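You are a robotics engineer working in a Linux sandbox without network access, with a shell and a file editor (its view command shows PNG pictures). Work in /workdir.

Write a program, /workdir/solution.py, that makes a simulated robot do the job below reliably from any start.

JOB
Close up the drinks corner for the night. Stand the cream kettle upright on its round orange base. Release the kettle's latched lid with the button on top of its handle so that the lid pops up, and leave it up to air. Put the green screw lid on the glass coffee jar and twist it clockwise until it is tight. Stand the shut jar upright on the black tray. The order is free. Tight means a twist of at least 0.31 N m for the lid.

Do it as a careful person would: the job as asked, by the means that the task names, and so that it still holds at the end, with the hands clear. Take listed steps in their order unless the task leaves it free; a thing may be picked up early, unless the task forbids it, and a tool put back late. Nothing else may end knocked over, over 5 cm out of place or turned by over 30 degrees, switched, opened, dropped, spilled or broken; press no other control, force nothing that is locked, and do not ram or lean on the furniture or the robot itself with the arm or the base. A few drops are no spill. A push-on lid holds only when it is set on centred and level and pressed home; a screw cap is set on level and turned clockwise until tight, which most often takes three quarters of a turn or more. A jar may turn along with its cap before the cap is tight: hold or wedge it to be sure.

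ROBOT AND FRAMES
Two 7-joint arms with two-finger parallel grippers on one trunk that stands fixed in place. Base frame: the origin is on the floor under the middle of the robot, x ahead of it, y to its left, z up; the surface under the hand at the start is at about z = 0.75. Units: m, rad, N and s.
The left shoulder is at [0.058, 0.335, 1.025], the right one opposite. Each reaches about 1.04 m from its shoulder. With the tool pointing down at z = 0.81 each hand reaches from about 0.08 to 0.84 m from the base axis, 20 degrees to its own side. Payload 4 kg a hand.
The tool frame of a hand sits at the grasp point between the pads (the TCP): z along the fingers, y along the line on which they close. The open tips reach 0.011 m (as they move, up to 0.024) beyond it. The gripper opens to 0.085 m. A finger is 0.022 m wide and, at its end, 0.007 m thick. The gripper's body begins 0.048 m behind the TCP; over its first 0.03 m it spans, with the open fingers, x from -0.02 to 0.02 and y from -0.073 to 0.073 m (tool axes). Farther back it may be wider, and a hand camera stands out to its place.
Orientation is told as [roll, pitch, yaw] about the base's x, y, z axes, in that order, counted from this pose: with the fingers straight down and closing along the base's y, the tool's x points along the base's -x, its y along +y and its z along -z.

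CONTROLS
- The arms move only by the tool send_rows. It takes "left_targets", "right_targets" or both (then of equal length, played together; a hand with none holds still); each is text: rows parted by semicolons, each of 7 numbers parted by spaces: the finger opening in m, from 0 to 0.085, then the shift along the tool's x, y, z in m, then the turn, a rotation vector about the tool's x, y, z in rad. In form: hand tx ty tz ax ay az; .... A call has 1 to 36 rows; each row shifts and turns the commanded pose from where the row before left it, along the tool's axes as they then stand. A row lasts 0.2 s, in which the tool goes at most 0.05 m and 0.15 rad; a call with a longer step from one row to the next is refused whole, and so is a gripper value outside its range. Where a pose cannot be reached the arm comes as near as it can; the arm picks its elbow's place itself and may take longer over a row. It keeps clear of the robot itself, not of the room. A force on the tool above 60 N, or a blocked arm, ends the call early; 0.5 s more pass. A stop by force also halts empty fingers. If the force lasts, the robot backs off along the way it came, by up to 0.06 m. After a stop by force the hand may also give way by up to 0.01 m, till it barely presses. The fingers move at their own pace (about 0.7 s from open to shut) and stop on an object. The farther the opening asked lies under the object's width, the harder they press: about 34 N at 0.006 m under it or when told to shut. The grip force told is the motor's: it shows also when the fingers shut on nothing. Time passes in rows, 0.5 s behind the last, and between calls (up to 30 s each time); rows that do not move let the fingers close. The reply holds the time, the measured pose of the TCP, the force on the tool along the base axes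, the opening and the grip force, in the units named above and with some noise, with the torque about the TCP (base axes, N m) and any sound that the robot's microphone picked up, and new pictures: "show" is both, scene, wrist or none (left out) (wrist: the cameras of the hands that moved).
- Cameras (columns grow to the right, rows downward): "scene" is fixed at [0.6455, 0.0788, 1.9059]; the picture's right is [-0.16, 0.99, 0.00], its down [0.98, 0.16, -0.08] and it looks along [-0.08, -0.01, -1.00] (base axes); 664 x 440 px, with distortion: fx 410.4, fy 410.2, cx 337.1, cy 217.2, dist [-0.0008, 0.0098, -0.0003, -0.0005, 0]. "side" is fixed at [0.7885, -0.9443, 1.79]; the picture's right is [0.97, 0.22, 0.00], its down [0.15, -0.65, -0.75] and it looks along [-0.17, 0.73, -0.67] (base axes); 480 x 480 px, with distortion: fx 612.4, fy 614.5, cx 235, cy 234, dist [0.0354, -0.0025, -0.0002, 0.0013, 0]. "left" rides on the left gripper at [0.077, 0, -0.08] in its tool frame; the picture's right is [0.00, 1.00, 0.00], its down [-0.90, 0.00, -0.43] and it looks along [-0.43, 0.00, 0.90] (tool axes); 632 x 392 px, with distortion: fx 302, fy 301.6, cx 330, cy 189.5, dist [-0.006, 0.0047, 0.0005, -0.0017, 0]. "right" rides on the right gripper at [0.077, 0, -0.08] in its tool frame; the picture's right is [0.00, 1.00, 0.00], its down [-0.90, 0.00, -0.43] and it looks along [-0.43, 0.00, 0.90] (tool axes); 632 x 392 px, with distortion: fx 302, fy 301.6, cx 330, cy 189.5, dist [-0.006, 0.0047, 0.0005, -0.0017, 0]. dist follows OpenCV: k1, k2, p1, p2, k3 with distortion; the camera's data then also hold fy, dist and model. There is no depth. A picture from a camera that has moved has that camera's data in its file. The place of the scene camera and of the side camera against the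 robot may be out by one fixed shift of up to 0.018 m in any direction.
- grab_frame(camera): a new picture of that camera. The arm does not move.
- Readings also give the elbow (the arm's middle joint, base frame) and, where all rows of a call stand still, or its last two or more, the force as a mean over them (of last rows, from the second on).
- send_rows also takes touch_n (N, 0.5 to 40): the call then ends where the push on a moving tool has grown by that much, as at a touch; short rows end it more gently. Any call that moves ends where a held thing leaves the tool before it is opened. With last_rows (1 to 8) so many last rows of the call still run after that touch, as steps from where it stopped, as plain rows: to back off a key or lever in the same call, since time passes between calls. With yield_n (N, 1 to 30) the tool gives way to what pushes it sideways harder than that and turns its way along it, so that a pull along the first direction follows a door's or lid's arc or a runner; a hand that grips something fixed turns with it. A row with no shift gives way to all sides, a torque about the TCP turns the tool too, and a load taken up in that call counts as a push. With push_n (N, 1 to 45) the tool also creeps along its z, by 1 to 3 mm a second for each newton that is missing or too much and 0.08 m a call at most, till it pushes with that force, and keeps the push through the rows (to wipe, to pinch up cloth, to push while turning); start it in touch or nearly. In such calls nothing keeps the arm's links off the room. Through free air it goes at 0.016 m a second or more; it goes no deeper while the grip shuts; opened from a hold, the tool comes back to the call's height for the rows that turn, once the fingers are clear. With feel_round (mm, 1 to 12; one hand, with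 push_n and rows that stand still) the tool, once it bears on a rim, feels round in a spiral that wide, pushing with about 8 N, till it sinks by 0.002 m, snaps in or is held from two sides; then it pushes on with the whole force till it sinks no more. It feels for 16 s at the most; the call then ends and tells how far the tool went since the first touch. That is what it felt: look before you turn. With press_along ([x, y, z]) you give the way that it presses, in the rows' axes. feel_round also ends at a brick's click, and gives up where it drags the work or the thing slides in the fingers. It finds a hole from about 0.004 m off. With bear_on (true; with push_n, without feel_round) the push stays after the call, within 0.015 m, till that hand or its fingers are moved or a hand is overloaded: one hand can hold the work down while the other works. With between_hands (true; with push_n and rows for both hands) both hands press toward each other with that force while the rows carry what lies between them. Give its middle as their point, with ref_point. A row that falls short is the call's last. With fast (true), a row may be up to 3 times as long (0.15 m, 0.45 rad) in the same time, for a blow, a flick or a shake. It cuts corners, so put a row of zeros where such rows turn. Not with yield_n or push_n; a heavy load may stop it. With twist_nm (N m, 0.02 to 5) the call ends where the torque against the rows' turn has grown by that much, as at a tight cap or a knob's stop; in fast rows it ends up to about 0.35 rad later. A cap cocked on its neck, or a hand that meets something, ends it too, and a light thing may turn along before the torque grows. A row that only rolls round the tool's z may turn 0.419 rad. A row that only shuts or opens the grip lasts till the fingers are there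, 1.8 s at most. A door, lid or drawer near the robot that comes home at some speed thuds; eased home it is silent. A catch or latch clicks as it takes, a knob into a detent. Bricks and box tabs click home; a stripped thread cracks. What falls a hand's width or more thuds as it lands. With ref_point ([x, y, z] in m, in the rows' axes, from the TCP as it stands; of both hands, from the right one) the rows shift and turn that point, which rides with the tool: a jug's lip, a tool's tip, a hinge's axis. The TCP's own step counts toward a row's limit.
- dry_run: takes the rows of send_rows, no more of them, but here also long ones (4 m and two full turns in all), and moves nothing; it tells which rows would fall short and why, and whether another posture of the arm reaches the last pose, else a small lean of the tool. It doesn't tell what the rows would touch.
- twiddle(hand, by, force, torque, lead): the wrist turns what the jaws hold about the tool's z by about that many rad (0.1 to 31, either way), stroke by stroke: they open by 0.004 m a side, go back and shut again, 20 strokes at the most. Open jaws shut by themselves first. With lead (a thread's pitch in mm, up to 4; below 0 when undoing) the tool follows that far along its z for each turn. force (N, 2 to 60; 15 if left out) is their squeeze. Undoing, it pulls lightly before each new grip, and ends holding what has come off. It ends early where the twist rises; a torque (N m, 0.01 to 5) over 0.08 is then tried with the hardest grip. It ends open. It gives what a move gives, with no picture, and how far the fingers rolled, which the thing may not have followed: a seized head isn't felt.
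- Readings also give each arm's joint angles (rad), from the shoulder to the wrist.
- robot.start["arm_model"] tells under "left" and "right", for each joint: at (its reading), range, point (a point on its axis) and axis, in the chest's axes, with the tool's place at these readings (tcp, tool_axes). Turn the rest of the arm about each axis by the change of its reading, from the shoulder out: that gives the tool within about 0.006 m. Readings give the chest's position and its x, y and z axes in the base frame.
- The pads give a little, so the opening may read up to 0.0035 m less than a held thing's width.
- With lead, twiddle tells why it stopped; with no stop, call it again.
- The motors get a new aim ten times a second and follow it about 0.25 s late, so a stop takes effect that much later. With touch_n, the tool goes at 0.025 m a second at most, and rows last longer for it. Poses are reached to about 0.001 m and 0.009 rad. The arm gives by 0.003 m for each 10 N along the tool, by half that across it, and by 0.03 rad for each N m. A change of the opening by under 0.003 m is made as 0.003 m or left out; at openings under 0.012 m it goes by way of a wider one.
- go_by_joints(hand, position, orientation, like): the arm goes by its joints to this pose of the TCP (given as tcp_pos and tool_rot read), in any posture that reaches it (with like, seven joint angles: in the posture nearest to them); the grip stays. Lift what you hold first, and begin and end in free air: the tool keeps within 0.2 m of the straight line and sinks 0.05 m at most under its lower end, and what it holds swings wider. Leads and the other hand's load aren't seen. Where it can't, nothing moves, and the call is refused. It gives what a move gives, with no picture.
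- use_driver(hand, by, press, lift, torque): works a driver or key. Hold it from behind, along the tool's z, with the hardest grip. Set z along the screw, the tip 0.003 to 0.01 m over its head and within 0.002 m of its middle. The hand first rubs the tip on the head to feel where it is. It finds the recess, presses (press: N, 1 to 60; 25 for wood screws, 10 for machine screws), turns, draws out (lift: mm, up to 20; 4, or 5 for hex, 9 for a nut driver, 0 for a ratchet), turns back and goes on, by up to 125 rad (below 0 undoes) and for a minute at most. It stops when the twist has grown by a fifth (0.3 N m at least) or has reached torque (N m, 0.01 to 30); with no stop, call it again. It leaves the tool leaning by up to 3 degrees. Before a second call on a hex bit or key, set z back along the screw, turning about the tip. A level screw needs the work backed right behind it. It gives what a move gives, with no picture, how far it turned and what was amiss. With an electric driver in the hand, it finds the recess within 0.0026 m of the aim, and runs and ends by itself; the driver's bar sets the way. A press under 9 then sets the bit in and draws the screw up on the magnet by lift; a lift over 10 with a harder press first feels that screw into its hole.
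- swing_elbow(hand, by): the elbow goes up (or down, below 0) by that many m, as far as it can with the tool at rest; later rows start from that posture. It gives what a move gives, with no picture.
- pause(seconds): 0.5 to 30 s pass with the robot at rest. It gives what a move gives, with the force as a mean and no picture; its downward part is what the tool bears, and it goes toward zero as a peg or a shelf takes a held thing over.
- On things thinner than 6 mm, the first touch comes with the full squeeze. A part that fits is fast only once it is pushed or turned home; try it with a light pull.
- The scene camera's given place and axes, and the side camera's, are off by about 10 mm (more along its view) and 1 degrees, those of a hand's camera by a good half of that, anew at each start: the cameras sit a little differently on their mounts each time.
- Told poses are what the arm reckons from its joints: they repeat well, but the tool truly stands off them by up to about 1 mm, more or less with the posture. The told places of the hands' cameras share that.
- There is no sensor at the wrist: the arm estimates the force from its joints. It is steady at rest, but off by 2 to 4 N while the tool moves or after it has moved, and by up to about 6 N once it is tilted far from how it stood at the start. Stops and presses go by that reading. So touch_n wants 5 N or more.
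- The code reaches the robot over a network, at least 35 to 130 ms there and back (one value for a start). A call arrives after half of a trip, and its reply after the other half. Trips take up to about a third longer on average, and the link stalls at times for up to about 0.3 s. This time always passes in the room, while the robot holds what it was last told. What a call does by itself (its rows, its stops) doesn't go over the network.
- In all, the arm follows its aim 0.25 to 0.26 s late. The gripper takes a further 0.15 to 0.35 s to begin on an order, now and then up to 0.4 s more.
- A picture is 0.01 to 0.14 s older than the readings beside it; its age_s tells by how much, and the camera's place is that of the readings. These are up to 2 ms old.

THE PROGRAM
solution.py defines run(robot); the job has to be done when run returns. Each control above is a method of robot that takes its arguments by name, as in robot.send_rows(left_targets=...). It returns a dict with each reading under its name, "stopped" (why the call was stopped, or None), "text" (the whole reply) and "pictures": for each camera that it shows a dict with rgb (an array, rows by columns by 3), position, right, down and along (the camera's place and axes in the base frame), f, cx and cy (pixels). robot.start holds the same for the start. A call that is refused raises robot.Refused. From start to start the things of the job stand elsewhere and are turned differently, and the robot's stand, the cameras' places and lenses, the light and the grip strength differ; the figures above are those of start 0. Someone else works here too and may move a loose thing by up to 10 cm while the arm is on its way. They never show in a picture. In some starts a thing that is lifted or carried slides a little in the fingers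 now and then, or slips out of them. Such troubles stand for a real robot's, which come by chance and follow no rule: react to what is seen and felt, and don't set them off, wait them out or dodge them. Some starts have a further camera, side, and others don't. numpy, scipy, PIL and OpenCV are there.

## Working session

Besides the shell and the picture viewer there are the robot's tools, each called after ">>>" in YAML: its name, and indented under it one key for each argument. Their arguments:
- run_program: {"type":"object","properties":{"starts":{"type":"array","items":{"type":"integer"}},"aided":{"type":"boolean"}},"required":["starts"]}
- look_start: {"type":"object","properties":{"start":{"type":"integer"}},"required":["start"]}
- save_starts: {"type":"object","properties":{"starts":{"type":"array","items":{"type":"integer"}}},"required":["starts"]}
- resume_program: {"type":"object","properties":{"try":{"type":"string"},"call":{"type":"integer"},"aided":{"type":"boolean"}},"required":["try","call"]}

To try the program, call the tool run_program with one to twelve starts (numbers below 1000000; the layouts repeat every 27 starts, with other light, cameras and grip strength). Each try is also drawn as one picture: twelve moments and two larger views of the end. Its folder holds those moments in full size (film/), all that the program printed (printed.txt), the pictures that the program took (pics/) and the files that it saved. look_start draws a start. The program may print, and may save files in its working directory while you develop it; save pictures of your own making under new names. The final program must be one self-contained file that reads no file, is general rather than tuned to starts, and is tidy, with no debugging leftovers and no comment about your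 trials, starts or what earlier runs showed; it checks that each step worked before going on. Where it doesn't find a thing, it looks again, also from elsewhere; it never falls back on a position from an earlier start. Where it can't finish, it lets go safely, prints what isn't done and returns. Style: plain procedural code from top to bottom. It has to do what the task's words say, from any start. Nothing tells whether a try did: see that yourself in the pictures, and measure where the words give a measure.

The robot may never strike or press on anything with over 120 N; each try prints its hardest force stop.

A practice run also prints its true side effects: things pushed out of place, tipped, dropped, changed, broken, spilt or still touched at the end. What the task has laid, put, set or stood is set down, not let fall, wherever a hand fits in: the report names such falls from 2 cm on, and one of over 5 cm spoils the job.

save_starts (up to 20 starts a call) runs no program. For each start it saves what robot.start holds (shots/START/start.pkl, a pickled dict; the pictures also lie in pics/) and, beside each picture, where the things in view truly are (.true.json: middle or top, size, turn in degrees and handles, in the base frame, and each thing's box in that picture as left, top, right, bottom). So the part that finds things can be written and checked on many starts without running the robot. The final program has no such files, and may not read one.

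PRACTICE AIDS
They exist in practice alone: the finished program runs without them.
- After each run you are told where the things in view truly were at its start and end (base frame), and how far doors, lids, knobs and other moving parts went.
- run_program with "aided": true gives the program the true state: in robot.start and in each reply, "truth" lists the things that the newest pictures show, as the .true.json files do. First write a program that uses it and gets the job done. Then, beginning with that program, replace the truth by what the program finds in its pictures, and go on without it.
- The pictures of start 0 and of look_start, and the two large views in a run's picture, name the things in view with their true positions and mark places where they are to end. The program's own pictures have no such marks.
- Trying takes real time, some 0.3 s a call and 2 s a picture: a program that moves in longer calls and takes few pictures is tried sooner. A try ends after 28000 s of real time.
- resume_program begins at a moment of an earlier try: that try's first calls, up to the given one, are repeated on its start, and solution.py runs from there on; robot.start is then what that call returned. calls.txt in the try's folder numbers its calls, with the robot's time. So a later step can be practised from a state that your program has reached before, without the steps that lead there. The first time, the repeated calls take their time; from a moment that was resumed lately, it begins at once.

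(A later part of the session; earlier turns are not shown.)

```bash
cd /workdir; ls -la . dev dev/src; cat dev/mk.sh; cat dev/src/a_head.py dev/src/b_arm.py
```

```text
.:
total 88
drwxr-xr-x  8 agent agent  4096 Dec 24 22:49 .
drwxr-xr-x 22 root  root   4096 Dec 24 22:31 ..
drwxr-xr-x  3 agent agent  4096 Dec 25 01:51 dev
-rw-r--r--  1 agent agent   645 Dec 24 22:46 mont.py
drwxr-xr-x  2 agent agent  4096 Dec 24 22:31 pics
drwxr-xr-x 33 agent agent  4096 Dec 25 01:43 runs
drwxr-xr-x 42 agent agent  4096 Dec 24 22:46 shots
-rw-r--r--  1 agent agent 48449 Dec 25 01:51 solution.py
drwxr-xr-x  3 agent agent  4096 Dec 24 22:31 start0
-rw-r--r--  1 agent agent   530 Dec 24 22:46 summ.py
drwxr-xr-x  2 agent agent  4096 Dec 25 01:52 tmp

dev:
total 144
drwxr-xr-x 3 agent agent 4096 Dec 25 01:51 .
drwxr-xr-x 8 agent agent 4096 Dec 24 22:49 ..
-rw-r--r-- 1 agent agent  757 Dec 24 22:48 e1.py
-rw-r--r-- 1 agent agent 1417 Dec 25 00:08 e10.py
-rw-r--r-- 1 agent agent 2141 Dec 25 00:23 e11.py
-rw-r--r-- 1 agent agent 1806 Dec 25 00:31 e12.py
-rw-r--r-- 1 agent agent  667 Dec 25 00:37 e13.py
-rw-r--r-- 1 agent agent  884 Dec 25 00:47 e14.py
-rw-r--r-- 1 agent agent 1104 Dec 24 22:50 e2.py
-rw-r--r-- 1 agent agent  608 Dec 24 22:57 e3.py
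-rw-r--r-- 1 agent agent 1297 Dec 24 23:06 e4.py
-rw-r--r-- 1 agent agent 1689 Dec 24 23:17 e5.py
-rw-r--r-- 1 agent agent 2878 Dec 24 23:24 e6.py
-rw-r--r-- 1 agent agent  613 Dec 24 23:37 e7.py
-rw-r--r-- 1 agent agent  893 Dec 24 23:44 e8.py
-rw-r--r-- 1 agent agent 1252 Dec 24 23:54 e9.py
-rw-r--r-- 1 agent agent 3785 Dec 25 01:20 fake.py
-rw-r--r-- 1 agent agent 1246 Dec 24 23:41 grav.py
-rw-r--r-- 1 agent agent 1213 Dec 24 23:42 grav2.py
-rw-r--r-- 1 agent agent  942 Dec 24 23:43 grav3.py
-rw-r--r-- 1 agent agent  917 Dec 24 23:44 grav4.py
-rw-r--r-- 1 agent agent 3000 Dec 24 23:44 kin.py
-rw-r--r-- 1 agent agent 3478 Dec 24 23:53 kin2.py
-rw-r--r-- 1 agent agent  962 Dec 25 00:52 lay.py
-rw-r--r-- 1 agent agent 1381 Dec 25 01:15 lg.py
-rw-r--r-- 1 agent agent 3443 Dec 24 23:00 lib0.py
-rw-r--r-- 1 agent agent 3026 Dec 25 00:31 lib1.py
-rwxr-xr-x 1 agent agent  117 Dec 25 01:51 mk.sh
-rw-r--r-- 1 agent agent  500 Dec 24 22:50 show.py
-rw-r--r-- 1 agent agent  509 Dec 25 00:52 showlog.py
drwxr-xr-x 2 agent agent 4096 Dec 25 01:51 src
-rw-r--r-- 1 agent agent  355 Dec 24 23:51 t1.py
-rw-r--r-- 1 agent agent  670 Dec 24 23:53 t2.py
-rw-r--r-- 1 agent agent  611 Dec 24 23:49 tops.py
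-rw-r--r-- 1 agent agent 2694 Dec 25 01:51 vis.py
-rw-r--r-- 1 agent agent 1367 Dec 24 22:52 vt.py

dev/src:
total 80
drwxr-xr-x 2 agent agent 4096 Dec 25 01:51 .
drwxr-xr-x 3 agent agent 4096 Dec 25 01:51 ..
-rw-r--r-- 1 agent agent 3019 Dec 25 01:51 a_head.py
-rw-r--r-- 1 agent agent 8301 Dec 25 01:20 b_arm.py
-rw-r--r-- 1 agent agent 5691 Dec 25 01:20 c_move.py
-rw-r--r-- 1 agent agent 6624 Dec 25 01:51 d1_match.py
-rw-r--r-- 1 agent agent 1350 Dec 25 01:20 d2_look.py
-rw-r--r-- 1 agent agent 8509 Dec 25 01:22 e_jar.py
-rw-r--r-- 1 agent agent 9935 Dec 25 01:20 f_kettle.py
-rw-r--r-- 1 agent agent  626 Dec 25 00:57 g_run.py
-rw-r--r-- 1 agent agent 4394 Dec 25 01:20 z_truth.py
#!/bin/bash
# usage: mk.sh [extra files in dev/src]
cd /workdir/dev/src; cat [a-g]*_*.py "$@" > /workdir/solution.py
"""Close up the drinks corner: screw the coffee jar shut and stand it on the tray,
then stand the kettle on its base and pop its lid.

A thing's place is [x, y, z of its foot, azimuth]; a pose of a hand is (position, axes).
"""
from types import SimpleNamespace

import cv2
import numpy as np
from scipy.optimize import least_squares
from scipy.spatial.transform import Rotation

TABLE = 0.75
CLUTTER = 0.08                      # height of the small things that stand about

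LID_RADIUS, LID_HEIGHT = 0.0265, 0.026
JAR_RADIUS, JAR_HEIGHT, SHUT_HEIGHT = 0.032, 0.108, 0.112
TRAY_HALF, TRAY_FLOOR, TRAY_RIM = np.array([0.161, 0.112]), 0.005, 0.021
BASE_RADIUS, BASE_HEIGHT, PLUG_HEIGHT = 0.062, 0.016, 0.010
KETTLE_RADIUS, KETTLE_HEIGHT, KETTLE_WEIGHT = 0.062, 0.147, 14.0
BAR, BAR_THICK = 0.0955, 0.0143     # the handle's upright bar: from the kettle's axis, thickness
BUTTON, BUTTON_HEIGHT = 0.075, 0.150

TIGHT = 0.5                         # N m put on the lid, well over the 0.31 asked
SHOULDER_LIMIT = 34.3               # N m that the shoulder still lifts, as shoulder_torque reckons
OPEN, PAD_WIDTH = 0.085, 0.022
CAMERA = np.array([0.077, 0.0, -0.08])
UP = np.array([0.0, 0.0, 1.0])
DOWN = np.diag([-1.0, 1.0, -1.0])
REST = {"left": np.array([0.3, 0.3, 0, 1.2, 0, 1.4, 0]), "right": np.array([-0.4, 0.3, 0, 1.4, 0, 1.3, 0])}
JOINT_COST = np.array([0.3, 0.3, 0.25, 0.3, 0.15, 0.2, 0.1])
OTHER = {"left": "right", "right": "left"}

job = SimpleNamespace()


class Setback(Exception):
    """A step did not work and has to be begun afresh."""


# ---------------------------------------------------------------- geometry

def unit(v):
    return v / np.linalg.norm(v, axis=-1, keepdims=True)


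def along(azimuth):
    return np.array([np.cos(azimuth), np.sin(azimuth), 0.0])


def wrap(angle):
    return (angle + np.pi) % (2 * np.pi) - np.pi


def spin(vector):
    return Rotation.from_rotvec(vector).as_matrix()


def turn_of(R):
    return Rotation.from_matrix(R).as_rotvec()


def apart(a, b):
    """Level distance between two places."""
    return float(np.hypot(a[0] - b[0], a[1] - b[1]))


def aim(heading, tilt=0.0):
    """Tool axes: the fingers lean by tilt degrees from straight down toward heading, camera on top."""
    return spin(heading * UP) @ spin([0.0, -np.radians(tilt), 0.0]) @ DOWN @ spin(np.pi * UP)


def shifted(pose, back=0.0, rise=0.0):
    """The pose drawn back along the fingers and raised."""
    return pose[0] - back * pose[1][:, 2] + rise * UP, pose[1]


def between(a, b, step, turn):
    """Poses in even steps from a (left out) to b."""
    twist = turn_of(a[1].T @ b[1])
    n = int(np.ceil(max(np.linalg.norm(b[0] - a[0]) / step, np.linalg.norm(twist) / turn, 1)))
    return [(a[0] + (b[0] - a[0]) * i / n, a[1] @ spin(twist * i / n)) for i in range(1, n + 1)]


def through(*poses):
    """The poses with enough others between them to be followed joint by joint."""
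    return [poses[0]] + [pose for a, b in zip(poses, poses[1:]) for pose in between(a, b, 0.05, 0.22)]


# ---------------------------------------------------------------- arm postures

def chain(arm, q):
    """TCP, tool axes, joint points and joint axes for each row of joint angles."""
    angle = (np.atleast_2d(q) - arm.at)[..., None, None]
    turns = np.eye(3) + np.sin(angle) * arm.cross + (1 - np.cos(angle)) * (arm.cross @ arm.cross)
    R, shift, points, axes = np.tile(np.eye(3), (len(turns), 1, 1)), 0.0, [], []
    for i in range(7):
        points.append(R @ arm.point[i] + shift)
        axes.append(R @ arm.axis[i])
        R = R @ turns[:, i]
        shift = points[i] - R @ arm.point[i]
    return R @ arm.tcp + shift, R @ arm.tool, np.stack(points, 1), np.stack(axes, 1)


def model_arm(start, hand):
    told, chest, origin = start["arm_model"][hand], np.array(start["chest axes"]).T, start["chest position"]
    axis = unit(np.array(told["axis"]) @ chest.T)
    arm = SimpleNamespace(at=np.array(told["at"]), range=np.array(told["range"]), axis=axis,
                          cross=np.cross(np.eye(3), axis[:, None]), point=told["point"] @ chest.T + origin,
                          tcp=chest @ told["tcp"] + origin, tool=chest @ np.array(told["tool_axes"]).T)
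    tcp, arm.upright, points, axes = (v[0] for v in chain(arm, np.zeros(7)))
    arm.sign, arm.side = np.sign(axes.sum(1)), np.sign(points[0, 1])
    arm.shoulder = np.r_[points[0, :2], points[1, 2]]
    arm.lengths = np.diff([*points[[1, 3, 5], 2], tcp[2]])
    arm.room = abs(arm.shoulder[1]) + (0.135 if hand == "left" else 0.37)
    return arm


def zyz_angles(M, flip):
    return np.stack([np.arctan2(flip * M[:, 1, 2], flip * M[:, 0, 2]), flip * np.arccos(M[:, 2, 2].clip(-1, 1)),
                     np.arctan2(flip * M[:, 2, 1], -flip * M[:, 2, 0])], 1)


def postures(arm, p, R, swivel, flip):
    """Joint angles for poses, with the elbow swung inward by swivel and the wrist bent either way."""
    upper, fore, hand = arm.lengths
    line = p - hand * R[:, :, 2] - arm.shoulder
    far = np.linalg.norm(line, axis=1, keepdims=True).clip(0.2, upper + fore - 0.002)
    line = unit(line)
    top = unit(UP - line * line[:, 2:])
    out = np.cos(swivel)[:, None] * top + arm.side * np.sin(swivel)[:, None] * np.cross(line, top)
    foot = (upper ** 2 - fore ** 2 + far ** 2) / (2 * far)
    u = unit(foot * line + np.sqrt(upper ** 2 - foot ** 2) * out)
    v = unit(far * line - upper * u)
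    w = unit(np.cross(u, v))
    q = arm.sign * np.column_stack([zyz_angles(np.stack([np.cross(w, u), w, u], 2), 1), np.arccos((u * v).sum(1)),
                                    zyz_angles(np.stack([np.cross(w, v), w, v], 1) @ R @ arm.upright.T, flip)])
    for _ in range(4):
        tcp, axes, points, joint_axes = chain(arm, q)
        J = np.concatenate([np.cross(joint_axes, tcp[:, None] - points), joint_axes], 2)
        miss = np.concatenate([p - tcp, 0.5 * np.cross(axes, R, axis=1).sum(2)], 1)
        q = q + (J @ np.linalg.solve(J.transpose(0, 2, 1) @ J + 1e-4 * np.eye(6), miss[..., None]))[..., 0]
    return wrap(q), np.abs(miss).max(1) < 0.001


def shoulder_torque(arm, q, load):
    """What the arm's own weight and the load ask of the joint that lifts the upper arm."""
    tcp, axes, points, joint_axes = chain(arm, q)
    shoulder, elbow, wrist = points[:, 1], points[:, 3], points[:, 5]
    moment = 48.8 * (elbow - shoulder) + 29.3 * (wrist - elbow) + 10.0 * (tcp - wrist)
    moment = moment + load.weight * (tcp + axes @ load.middle - shoulder)
    return np.abs((joint_axes[:, 1] * np.cross(moment, UP)).sum(1))


def balls(arm, q, opening, load=None):
    """Centres and radii of balls that cover the arm (the first eight), the hand and its load."""
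    tcp, axes, points, _ = chain(arm, q)
    shoulder, elbow, wrist = points[:, 1], points[:, 3], points[:, 5]
    links = [a + t * (b - a) for a, b, ts in ((shoulder, elbow, (0.33, 0.67, 1)), (elbow, wrist, (0.33, 0.67, 1)),
                                              (wrist, tcp, (0.27, 0.52))) for t in ts]
    finger = [(0.004 + 0.5 * opening, 0.008, 0.014), (0.024 + 0.38 * opening, -0.035, 0.018),
              (0.045 + 0.1 * opening, -0.068, 0.02)]
    hand = [(0, side * y, z, r) for y, z, r in finger for side in (1, -1)]
    hand += [(0, 0, -0.085, 0.035), (0.079, 0, -0.096, 0.027), (-0.04, 0, -0.1, 0.022)]
    hand = np.array(hand + ([(*load.middle, load.radius)] if load else []))
    centres = np.concatenate([np.stack(links, 1), tcp[:, None] + hand[:, :3] @ axes.transpose(0, 2, 1)], 1)
    return centres, np.r_[[0.052] * 6, 0.047, 0.042, hand[:, 3]]


def posts(past):
    """Upright cylinders (x, y, radius, top) round the things that have been seen, but for those past."""
    found = []
    for name, place in job.places.items():
        if name == "kettle" and name not in past:
            top = place[2] + KETTLE_HEIGHT
            found += [(*place[:2], KETTLE_RADIUS + 0.004, top + job.lid_up * 0.1),
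                      (*(place[:3] + 0.085 * along(place[3]))[:2], 0.02, top)]
        if name == "jar" and name not in past:
            found.append((*place[:2], JAR_RADIUS, place[2] + SHUT_HEIGHT))
    return found


def clearance(hand, q, opening, load=None, past=(), other=None, at_work=True):
    """The least gap to the wall, the table's things and the other arm; at work the hand may come low."""
    arm = job.arms[hand]
    centres, radii = balls(arm, q, opening, load)
    link = np.arange(len(radii)) < 6
    gap = np.minimum(arm.room - arm.side * centres[..., 1], centres[..., 0] + 0.12) - radii
    gap = np.minimum(gap, centres[..., 2] - radii - TABLE - np.where(link | (not at_work), CLUTTER - 0.02, -0.05))
    for x, y, radius, top in posts(past):
        aside = np.hypot(centres[..., 0] - x, centres[..., 1] - y) - radius
        gap = np.minimum(gap, np.hypot(aside.clip(0), (centres[..., 2] - top).clip(0)) - radii)
    others, their_radii = balls(job.arms[OTHER[hand]], joints(OTHER[hand]) if other is None else other,
                                job.now[OTHER[hand] + "_grip_width"])
    for theirs in others:
        gaps = np.linalg.norm(centres[:, :, None] - theirs, axis=3) - radii[:, None] - their_radii - 0.01
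        if "jar" in past:
            gaps[:, 7:, 7:] = np.inf
        gap = np.minimum(gap, gaps.min(2))
    return gap.min(1)


def routes(hand, poses, opening=OPEN, load=None, past=(), other=None):
    """Ways through the poses as (strain, a row of joint angles for each pose), the easiest first."""
    arm = job.arms[hand]
    swivel, flip = (g.ravel() for g in np.meshgrid(np.radians(np.arange(-60, 111, 7.5)), (1, -1)))
    p, R = (np.repeat(part, len(swivel), 0) for part in zip(*poses))
    q, reached = postures(arm, p, R, np.tile(swivel, len(poses)), np.tile(flip, len(poses)))
    slack = np.minimum(q - arm.range[:, 0], arm.range[:, 1] - q).min(1)
    gap = clearance(hand, q, opening, load, past, other)
    spare = SHOULDER_LIMIT - shoulder_torque(arm, q, load) if load else np.full(len(q), np.inf)
    strain = (4 * (0.5 - np.abs(q[:, 5])).clip(0) + 2 * (0.3 - np.abs(q[:, 1])).clip(0) + 2 * (0.5 - slack).clip(0)
              + 20 * (0.04 - gap).clip(0) + 0.4 * (2.5 - spare).clip(0) + 0.1 * np.tile(swivel, len(poses)) ** 2)
    usable = reached & (slack > 0.1) & (q[:, 3] > 0.35) & (np.abs(q[:, 5]) > 0.2) & (gap > 0) & (spare > 0)
    q, strain = q.reshape(len(poses), -1, 7), np.where(usable, strain, np.inf).reshape(len(poses), -1)
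    total, onward = strain[-1], []
    for i in range(len(poses) - 2, -1, -1):
        step = np.abs(q[i][:, None] - q[i + 1]).max(2)
        ahead = np.where(step < 0.7, 3 * step ** 2, np.inf) + total
        onward.insert(0, ahead.argmin(1))
        total = strain[i] + ahead.min(1)
    found = []
    for first in np.argsort(total)[:np.isfinite(total).sum()]:
        picks = [first]
        for choice in onward:
            picks.append(choice[picks[-1]])
        found.append((total[first] / len(poses), q[np.arange(len(poses)), picks]))
    return found


def easiest(hand, choices, **conditions):
    """Of choices (penalty, poses), the poses that strain the arm least; None if it can do none."""
    rated = [(penalty + found[0][0], i) for i, (penalty, poses) in enumerate(choices)
             if (found := routes(hand, poses, **conditions))]
    return choices[min(rated)[1]][1] if rated else None
```

```bash
cd /workdir; cat dev/src/c_move.py dev/src/d1_match.py dev/src/d2_look.py
```

```text
# ---------------------------------------------------------------- moving

def pose_of(hand):
    turn = Rotation.from_euler("xyz", job.now[hand + "_tool_rot"]).as_matrix()
    return np.array(job.now[hand + "_tcp_pos"]), turn @ DOWN


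def joints(hand):
    return np.array(job.now[hand + "_joint angles"])


def send(hand, rows, **guards):
    text = "; ".join(" ".join(f"{v:.5f}" for v in (job.opening[hand], *row)) for row in rows)
    job.now = job.robot.send_rows(**{hand + "_targets": text}, **guards)
    return bool(job.now["stopped"])


def slide(hand, goal, step=0.02, turn=0.1, **guards):
    """Move the tool straight to a pose; tell whether something stopped it."""
    poses = [job.aimed[hand]] + between(job.aimed[hand], goal, step, turn)
    rows = [(*(a[1].T @ (b[0] - a[0])), *turn_of(a[1].T @ b[1])) for a, b in zip(poses, poses[1:])]
    stopped = any(send(hand, rows[i:i + 36], **guards) for i in range(0, len(rows), 36))
    job.aimed[hand] = pose_of(hand) if stopped or "push_n" in guards else goal
    return stopped


def reach(hand, goal, **how):
    """Slide to a pose where nothing should be in the way."""
    if slide(hand, goal, **how):
        raise Setback(f"the {hand} hand met something on its way")


def grip(hand, opening):
    """Set the fingers, wait till they rest and return their width."""
    job.opening[hand], width = opening, np.inf
    for rows in (6, 1, 1, 1):
        send(hand, np.zeros((rows, 6)))
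        before, width = width, job.now[hand + "_grip_width"]
        if abs(width - before) < 0.0007 or abs(width - opening) < 0.001:
            break
    return width


def by_joints(hand, q, pose=None):
    if pose is None:
        pose = tuple(v[0] for v in chain(job.arms[hand], q)[:2])
    angles = Rotation.from_matrix(pose[1] @ DOWN).as_euler("xyz")
    try:
        job.now = job.robot.go_by_joints(hand=hand, position=pose[0].tolist(), orientation=angles.tolist(), like=q.tolist())
    except job.robot.Refused:
        print("REFUSED",hand,np.round(q,2),np.round(joints(hand),2))
        if np.abs(q - joints(hand)).max() > 0.7:
            raise Setback(f"the {hand} arm can't go that way") from None
        return reach(hand, pose)
    arrived = not job.now["stopped"] and np.linalg.norm(pose_of(hand)[0] - pose[0]) < 0.008
    job.aimed[hand] = pose if arrived else pose_of(hand)
    if not arrived:
        raise Setback(f"the {hand} arm did not get where it was sent")


def nearest_first(hand, found):
    return [way for _, way in sorted(found, key=lambda f: f[0] + np.linalg.norm(JOINT_COST * (f[1][0] - joints(hand))))]


def free_path(hand, goal):
    """Postures that lead to a goal through free air: straight, or else by way of one posture to the side."""
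    arm, here, opening = job.arms[hand], joints(hand), job.opening[hand]
    least = min(0.01, clearance(hand, np.array([here, goal]), opening, at_work=False).min() - 0.003)
    scatter = np.random.default_rng(0).normal(size=(400, 7)) * np.linspace(0, 0.8, 400)[:, None]
    for vias in np.split(((here + goal) / 2 + scatter).clip(arm.range[:, 0] + 0.15, arm.range[:, 1] - 0.15), 20):
        fine = np.concatenate([np.linspace(here, vias, 20), np.linspace(vias, goal, 20)])
        free = clearance(hand, fine.reshape(-1, 7), opening, at_work=False).reshape(40, -1).min(0) > least
        for via in vias[free & (vias[:, 3] > 0.4) & (vias[:, 1] > 0.1)]:
            stops = [here, goal] if np.allclose(via, (here + goal) / 2) else [here, via, goal]
            return [q for a, b in zip(stops, stops[1:])
                    for q in np.linspace(a, b, int(np.abs(JOINT_COST * (b - a)).max() / 0.25) + 2)[1:]]
    return None


def travel(hand, pose, found):
    """Go through free air to the pose at which the routes found begin; return the route that was taken up."""
    for way in nearest_first(hand, found)[:6]:
        if path := free_path(hand, way[0]):
            for q in path[:-1]:
                by_joints(hand, q)
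            by_joints(hand, way[0], pose)
            return way
    raise Setback(f"the {hand} arm finds no free way")


def approach(hand, poses, first=1, **conditions):
    """Go through the first few of the poses, in postures from which the arm can go on through the rest."""
    way = travel(hand, poses[0], routes(hand, poses, **conditions))
    for q, pose in zip(way[1:first], poses[1:first]):
        by_joints(hand, q, pose)


def rest(hand):
    for q in free_path(hand, REST[hand]) or []:
        by_joints(hand, q)


def carry(hand, poses, then, sunk, **conditions):
    """Take a held thing from the first of the poses, where it is, through the others,
    the higher the more it has sunk in the fingers."""
    poses = poses[:1] * 3 + poses
    ways = [way for _, way in routes(hand, poses + then, **conditions) if np.abs(way[0] - joints(hand)).max() < 0.3]
    if not ways:
        raise Setback(f"the {hand} arm can't go on from its posture")
    for q, pose in zip(ways[0], poses):
        if pose is not poses[0] or np.abs(q - joints(hand)).max() > 0.2:
            by_joints(hand, q, shifted(pose, rise=sunk()))


def lower(hand, most, lag=0.0025):
    """Lower a held thing in short steps till the hand stays behind its aim; tell whether it did."""
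    for _ in range(int(most / 0.003)):
        reach(hand, shifted(job.aimed[hand], rise=-0.003))
        if pose_of(hand)[0][2] - job.aimed[hand][0][2] > lag:
            return True
    return False


def withdraw(hand, back=0.07):
    """Draw the empty hand back along its fingers and up into free air."""
    clear = shifted(job.aimed[hand], back)
    slide(hand, clear, step=0.015)
    slide(hand, shifted(clear, rise=max(0.0, TABLE + 0.2 - clear[0][2])))


# ---------------------------------------------------------------- finding things in pictures

# What marks an edge: weights on the logarithms of red, green and blue, inside minus outside.
GREEN, ORANGE = np.array([-5.0, 5.0, 0.0]), np.array([5.0, -5.0, 0.0])
DARK, PALE = np.array([-1.0, -1.0, -1.0]), np.array([0.0, -1.0, 9.0])


def outline(points, normals, colour, either=-1.0, line=False):
    """Points on an edge, in mm, in layers of which the one seen outermost counts. The reverse contrast
    counts either times; a line has the colour against both its sides."""
    return SimpleNamespace(points=np.array(points) / 1000, normals=np.array(normals), colour=colour, either=either, line=line)


def circles(profile, colour, count=36, **how):
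    """The outline of a round body, from the radii and heights of its profile."""
    normals = np.array([along(a) for a in np.arange(count) * 2 * np.pi / count])
    return outline([radius * normals + height * UP for radius, height in profile], normals, colour, **how)


def edges(sides, heights, colour, count=8, **how):
    """Straight edges (x, y, to x, y) that have the thing on their left."""
    points = np.vstack([np.linspace((x, y, 0), (to_x, to_y, 0), 2 * count + 1)[1::2] for x, y, to_x, to_y in sides])
    normals = np.repeat([unit(np.array([to_y - y, x - to_x, 0.0])) for x, y, to_x, to_y in sides], count, 0)
    return outline([points + height * UP for height in heights], normals, colour, **how)


def box(x, y, half_x, half_y):
    corners = [(x + a * half_x, y + b * half_y) for a, b in ((1, 1), (-1, 1), (-1, -1), (1, -1))]
    return [(*a, *b) for a, b in zip(corners, corners[1:] + corners[:1])]


SHAPES = {
    "lid": [circles([(26.5, 1), (26.5, 24.5)], GREEN)],
    "jar": [circles([(32, 4), (32, 62)], DARK), circles([(22, 6), (22, 70)], DARK), circles([(23, 107)], DARK, line=True)],
    "tray": [edges(box(0, 0, 161, 112), (0, 20), DARK)],
    "base": [circles([(62, 2), (62, 14)], ORANGE, 48), circles([(18, 16), (18, 25)], -ORANGE, 16)],
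    "rim": [circles([(51, 146)], PALE, 48, either=0.5), circles([(45, 147)], 3 * DARK, 48, line=True)]}
SHAPES["kettle"] = SHAPES["rim"] + [edges([(54, -10, 100, -10), (100, 10, 54, 10)], (144,), PALE, 12, either=0.7)]


def view_of(shot, mount=np.zeros(6)):
    """A camera's picture without distortion, and where it was taken from, given the error of its mount."""
    focal, centre = np.array([shot["f"], shot.get("fy", shot["f"])]), np.array([shot["cx"], shot["cy"]])
    matrix = np.array([[focal[0], 0, centre[0]], [0, focal[1], centre[1]], [0, 0, 1]])
    rgb = cv2.undistort(np.float32(shot["rgb"]), matrix, np.array(shot.get("dist", np.zeros(5)), float))
    axes = np.array([shot["right"], shot["down"], shot["along"]])
    return SimpleNamespace(rgb=rgb, focal=focal, centre=centre, blurred={},
                           position=shot["position"] + mount[:3] @ axes, axes=spin(mount[3:]) @ axes)


def pixels(view, points, mount=np.zeros(6)):
    local = ((points - view.position) @ view.axes.T - mount[:3]) @ spin(mount[3:]).T
    return local[..., :2] / local[..., 2:].clip(0.01) * view.focal + view.centre


def colours(view, points, blur):
    """The logarithms of the colours seen at points; not a number outside the picture."""
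    if blur not in view.blurred:
        view.blurred[blur] = np.log(cv2.GaussianBlur(view.rgb, (0, 0), blur) + 4)
    return cv2.remap(view.blurred[blur], np.float32(pixels(view, points)), None, cv2.INTER_LINEAR, borderValue=(np.nan,) * 3)


def agreement(shape, views, places, step):
    """For each place, from 0 to 1: how well the shape's outlines lie on edges in the views, give or take a step."""
    total, seen, whole = 0.0, 0.0, sum(len(part.normals) for part in shape)
    turns = spin(-places[:, 3:] * UP)
    for view in views:
        pixel = np.median(np.linalg.norm(places[:, :3] + 0.05 * UP - view.position, axis=1)) / view.focal[0]
        gap = max(0.7 * step, 1.3 * pixel)
        for part in shape:
            points, normals = places[:, None, None, :3] + part.points @ turns[:, None], part.normals @ turns
            rays = points - view.position
            layer = ((rays * normals[:, None]).sum(3) / np.abs(rays[..., 2])).argmax(1)
            points = np.take_along_axis(points, layer[:, None, :, None], 1)[:, 0]
            inside, middle, outside = (colours(view, points + k * gap * normals, round(0.5 * gap / pixel, 1)) @ part.colour
                                       for k in (-1, 0, 1))
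            contrast = middle - (inside + outside) / 2 if part.line else inside - outside
            contrast = np.maximum(contrast, -part.either * contrast)
            total = total + np.nansum(contrast / (1 + np.abs(contrast)), 1)
            seen = seen + np.isfinite(contrast).sum(1)
    return total / np.maximum(seen, 0.8 * whole)


def grid(middle, span, step):
    """Places round a middle, as far as the span in x, y, z and azimuth."""
    steps = [size * np.arange(-int(half / size), int(half / size) + 1) for half, size in zip(span, step * np.array([1, 1, 1, 10]))]
    return middle + np.stack(np.meshgrid(*steps), -1).reshape(-1, 4)


def fit(name, views, guess, span, step=0.004, tries=3):
    """The place near a guess where a shape agrees best with the views, and that agreement."""
    places = grid(guess, span, step)
    scores = np.concatenate([agreement(SHAPES[name], views, some, step) for some in np.array_split(places, len(places) // 4000 + 1)])
    found = []
    for _ in range(tries):
        place, fine = places[scores.argmax()], step
        scores[np.abs((places - place) / [1, 1, 1, 10]).max(1) < 2.5 * step] = -1
        while fine > 0.0003:
            fine /= 2
            near = grid(place, np.sign(span) * 2.1 * fine * np.array([1, 1, 1, 10]), fine)
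            rated = agreement(SHAPES[name], views, near, fine)
            place = near[rated.argmax()]
        found.append((place, rated.max()))
    return max(found, key=lambda candidate: candidate[1])


def mount_error(views, lids):
    """How the camera sits on its mount, from where it saw the one lid from several sides; and the misfit in pixels."""
    spots = [pixels(view, lid[:3] + 0.02 * UP) for view, lid in zip(views, lids)]

    def misses(unknown):
        lid = np.r_[unknown[6:], TABLE + 0.02]
        return np.r_[np.ravel([pixels(view, lid, unknown[:6]) - spot for view, spot in zip(views, spots)]) / 0.4,
                     unknown[:6] / [0.003, 0.003, 0.005, 0.006, 0.006, 0.006]]

    best = least_squares(misses, np.r_[np.zeros(6), lids[0][:2]], x_scale=0.001)
    return best.x[:6], 0.4 * np.abs(best.fun[:-6]).max()


# ---------------------------------------------------------------- looking

# Height of the spot to look at, distance, and angle of the line of sight from the fingers.
VIEWS = {"lid": (LID_HEIGHT, 0.26, 0.28), "jar": (JAR_HEIGHT, 0.26, 0.19), "tray": (0.0, 0.5, 0.28),
         "base": (BASE_HEIGHT, 0.3, 0.28), "kettle": (KETTLE_HEIGHT, 0.27, 0.28)}
SURVEY = [(0.5, -0.05, 0.55), (0.84, 0.26, 0.5)]


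def view_pose(spot, heading, tilt, distance, angle=0.28):
    """The pose from which the hand's camera sees a spot clear of the fingers."""
    R = aim(heading, tilt)
    return spot - R @ (CAMERA + distance * np.array([-np.sin(angle), 0, np.cos(angle)])), R


def look_at(spot, distance, angle=0.28, heading=None):
    """Bring the left camera over a spot, as nearly straight above it as the arm manages."""
    best = bearing("left", spot) / 2 if heading is None else heading
    for lean in (0, 12, 24, 36):
        for off in (0.0, 0.5, -0.5):
            pose = view_pose(spot, best + off, np.degrees(angle) + lean, distance, angle)
            if found := [route for route in routes("left", [pose], job.opening["left"]) if route[0] < 1.0]:
                try:
                    return travel("left", pose, found)
                except Setback:
                    continue
    raise Setback("the camera can't be brought over the spot")
```

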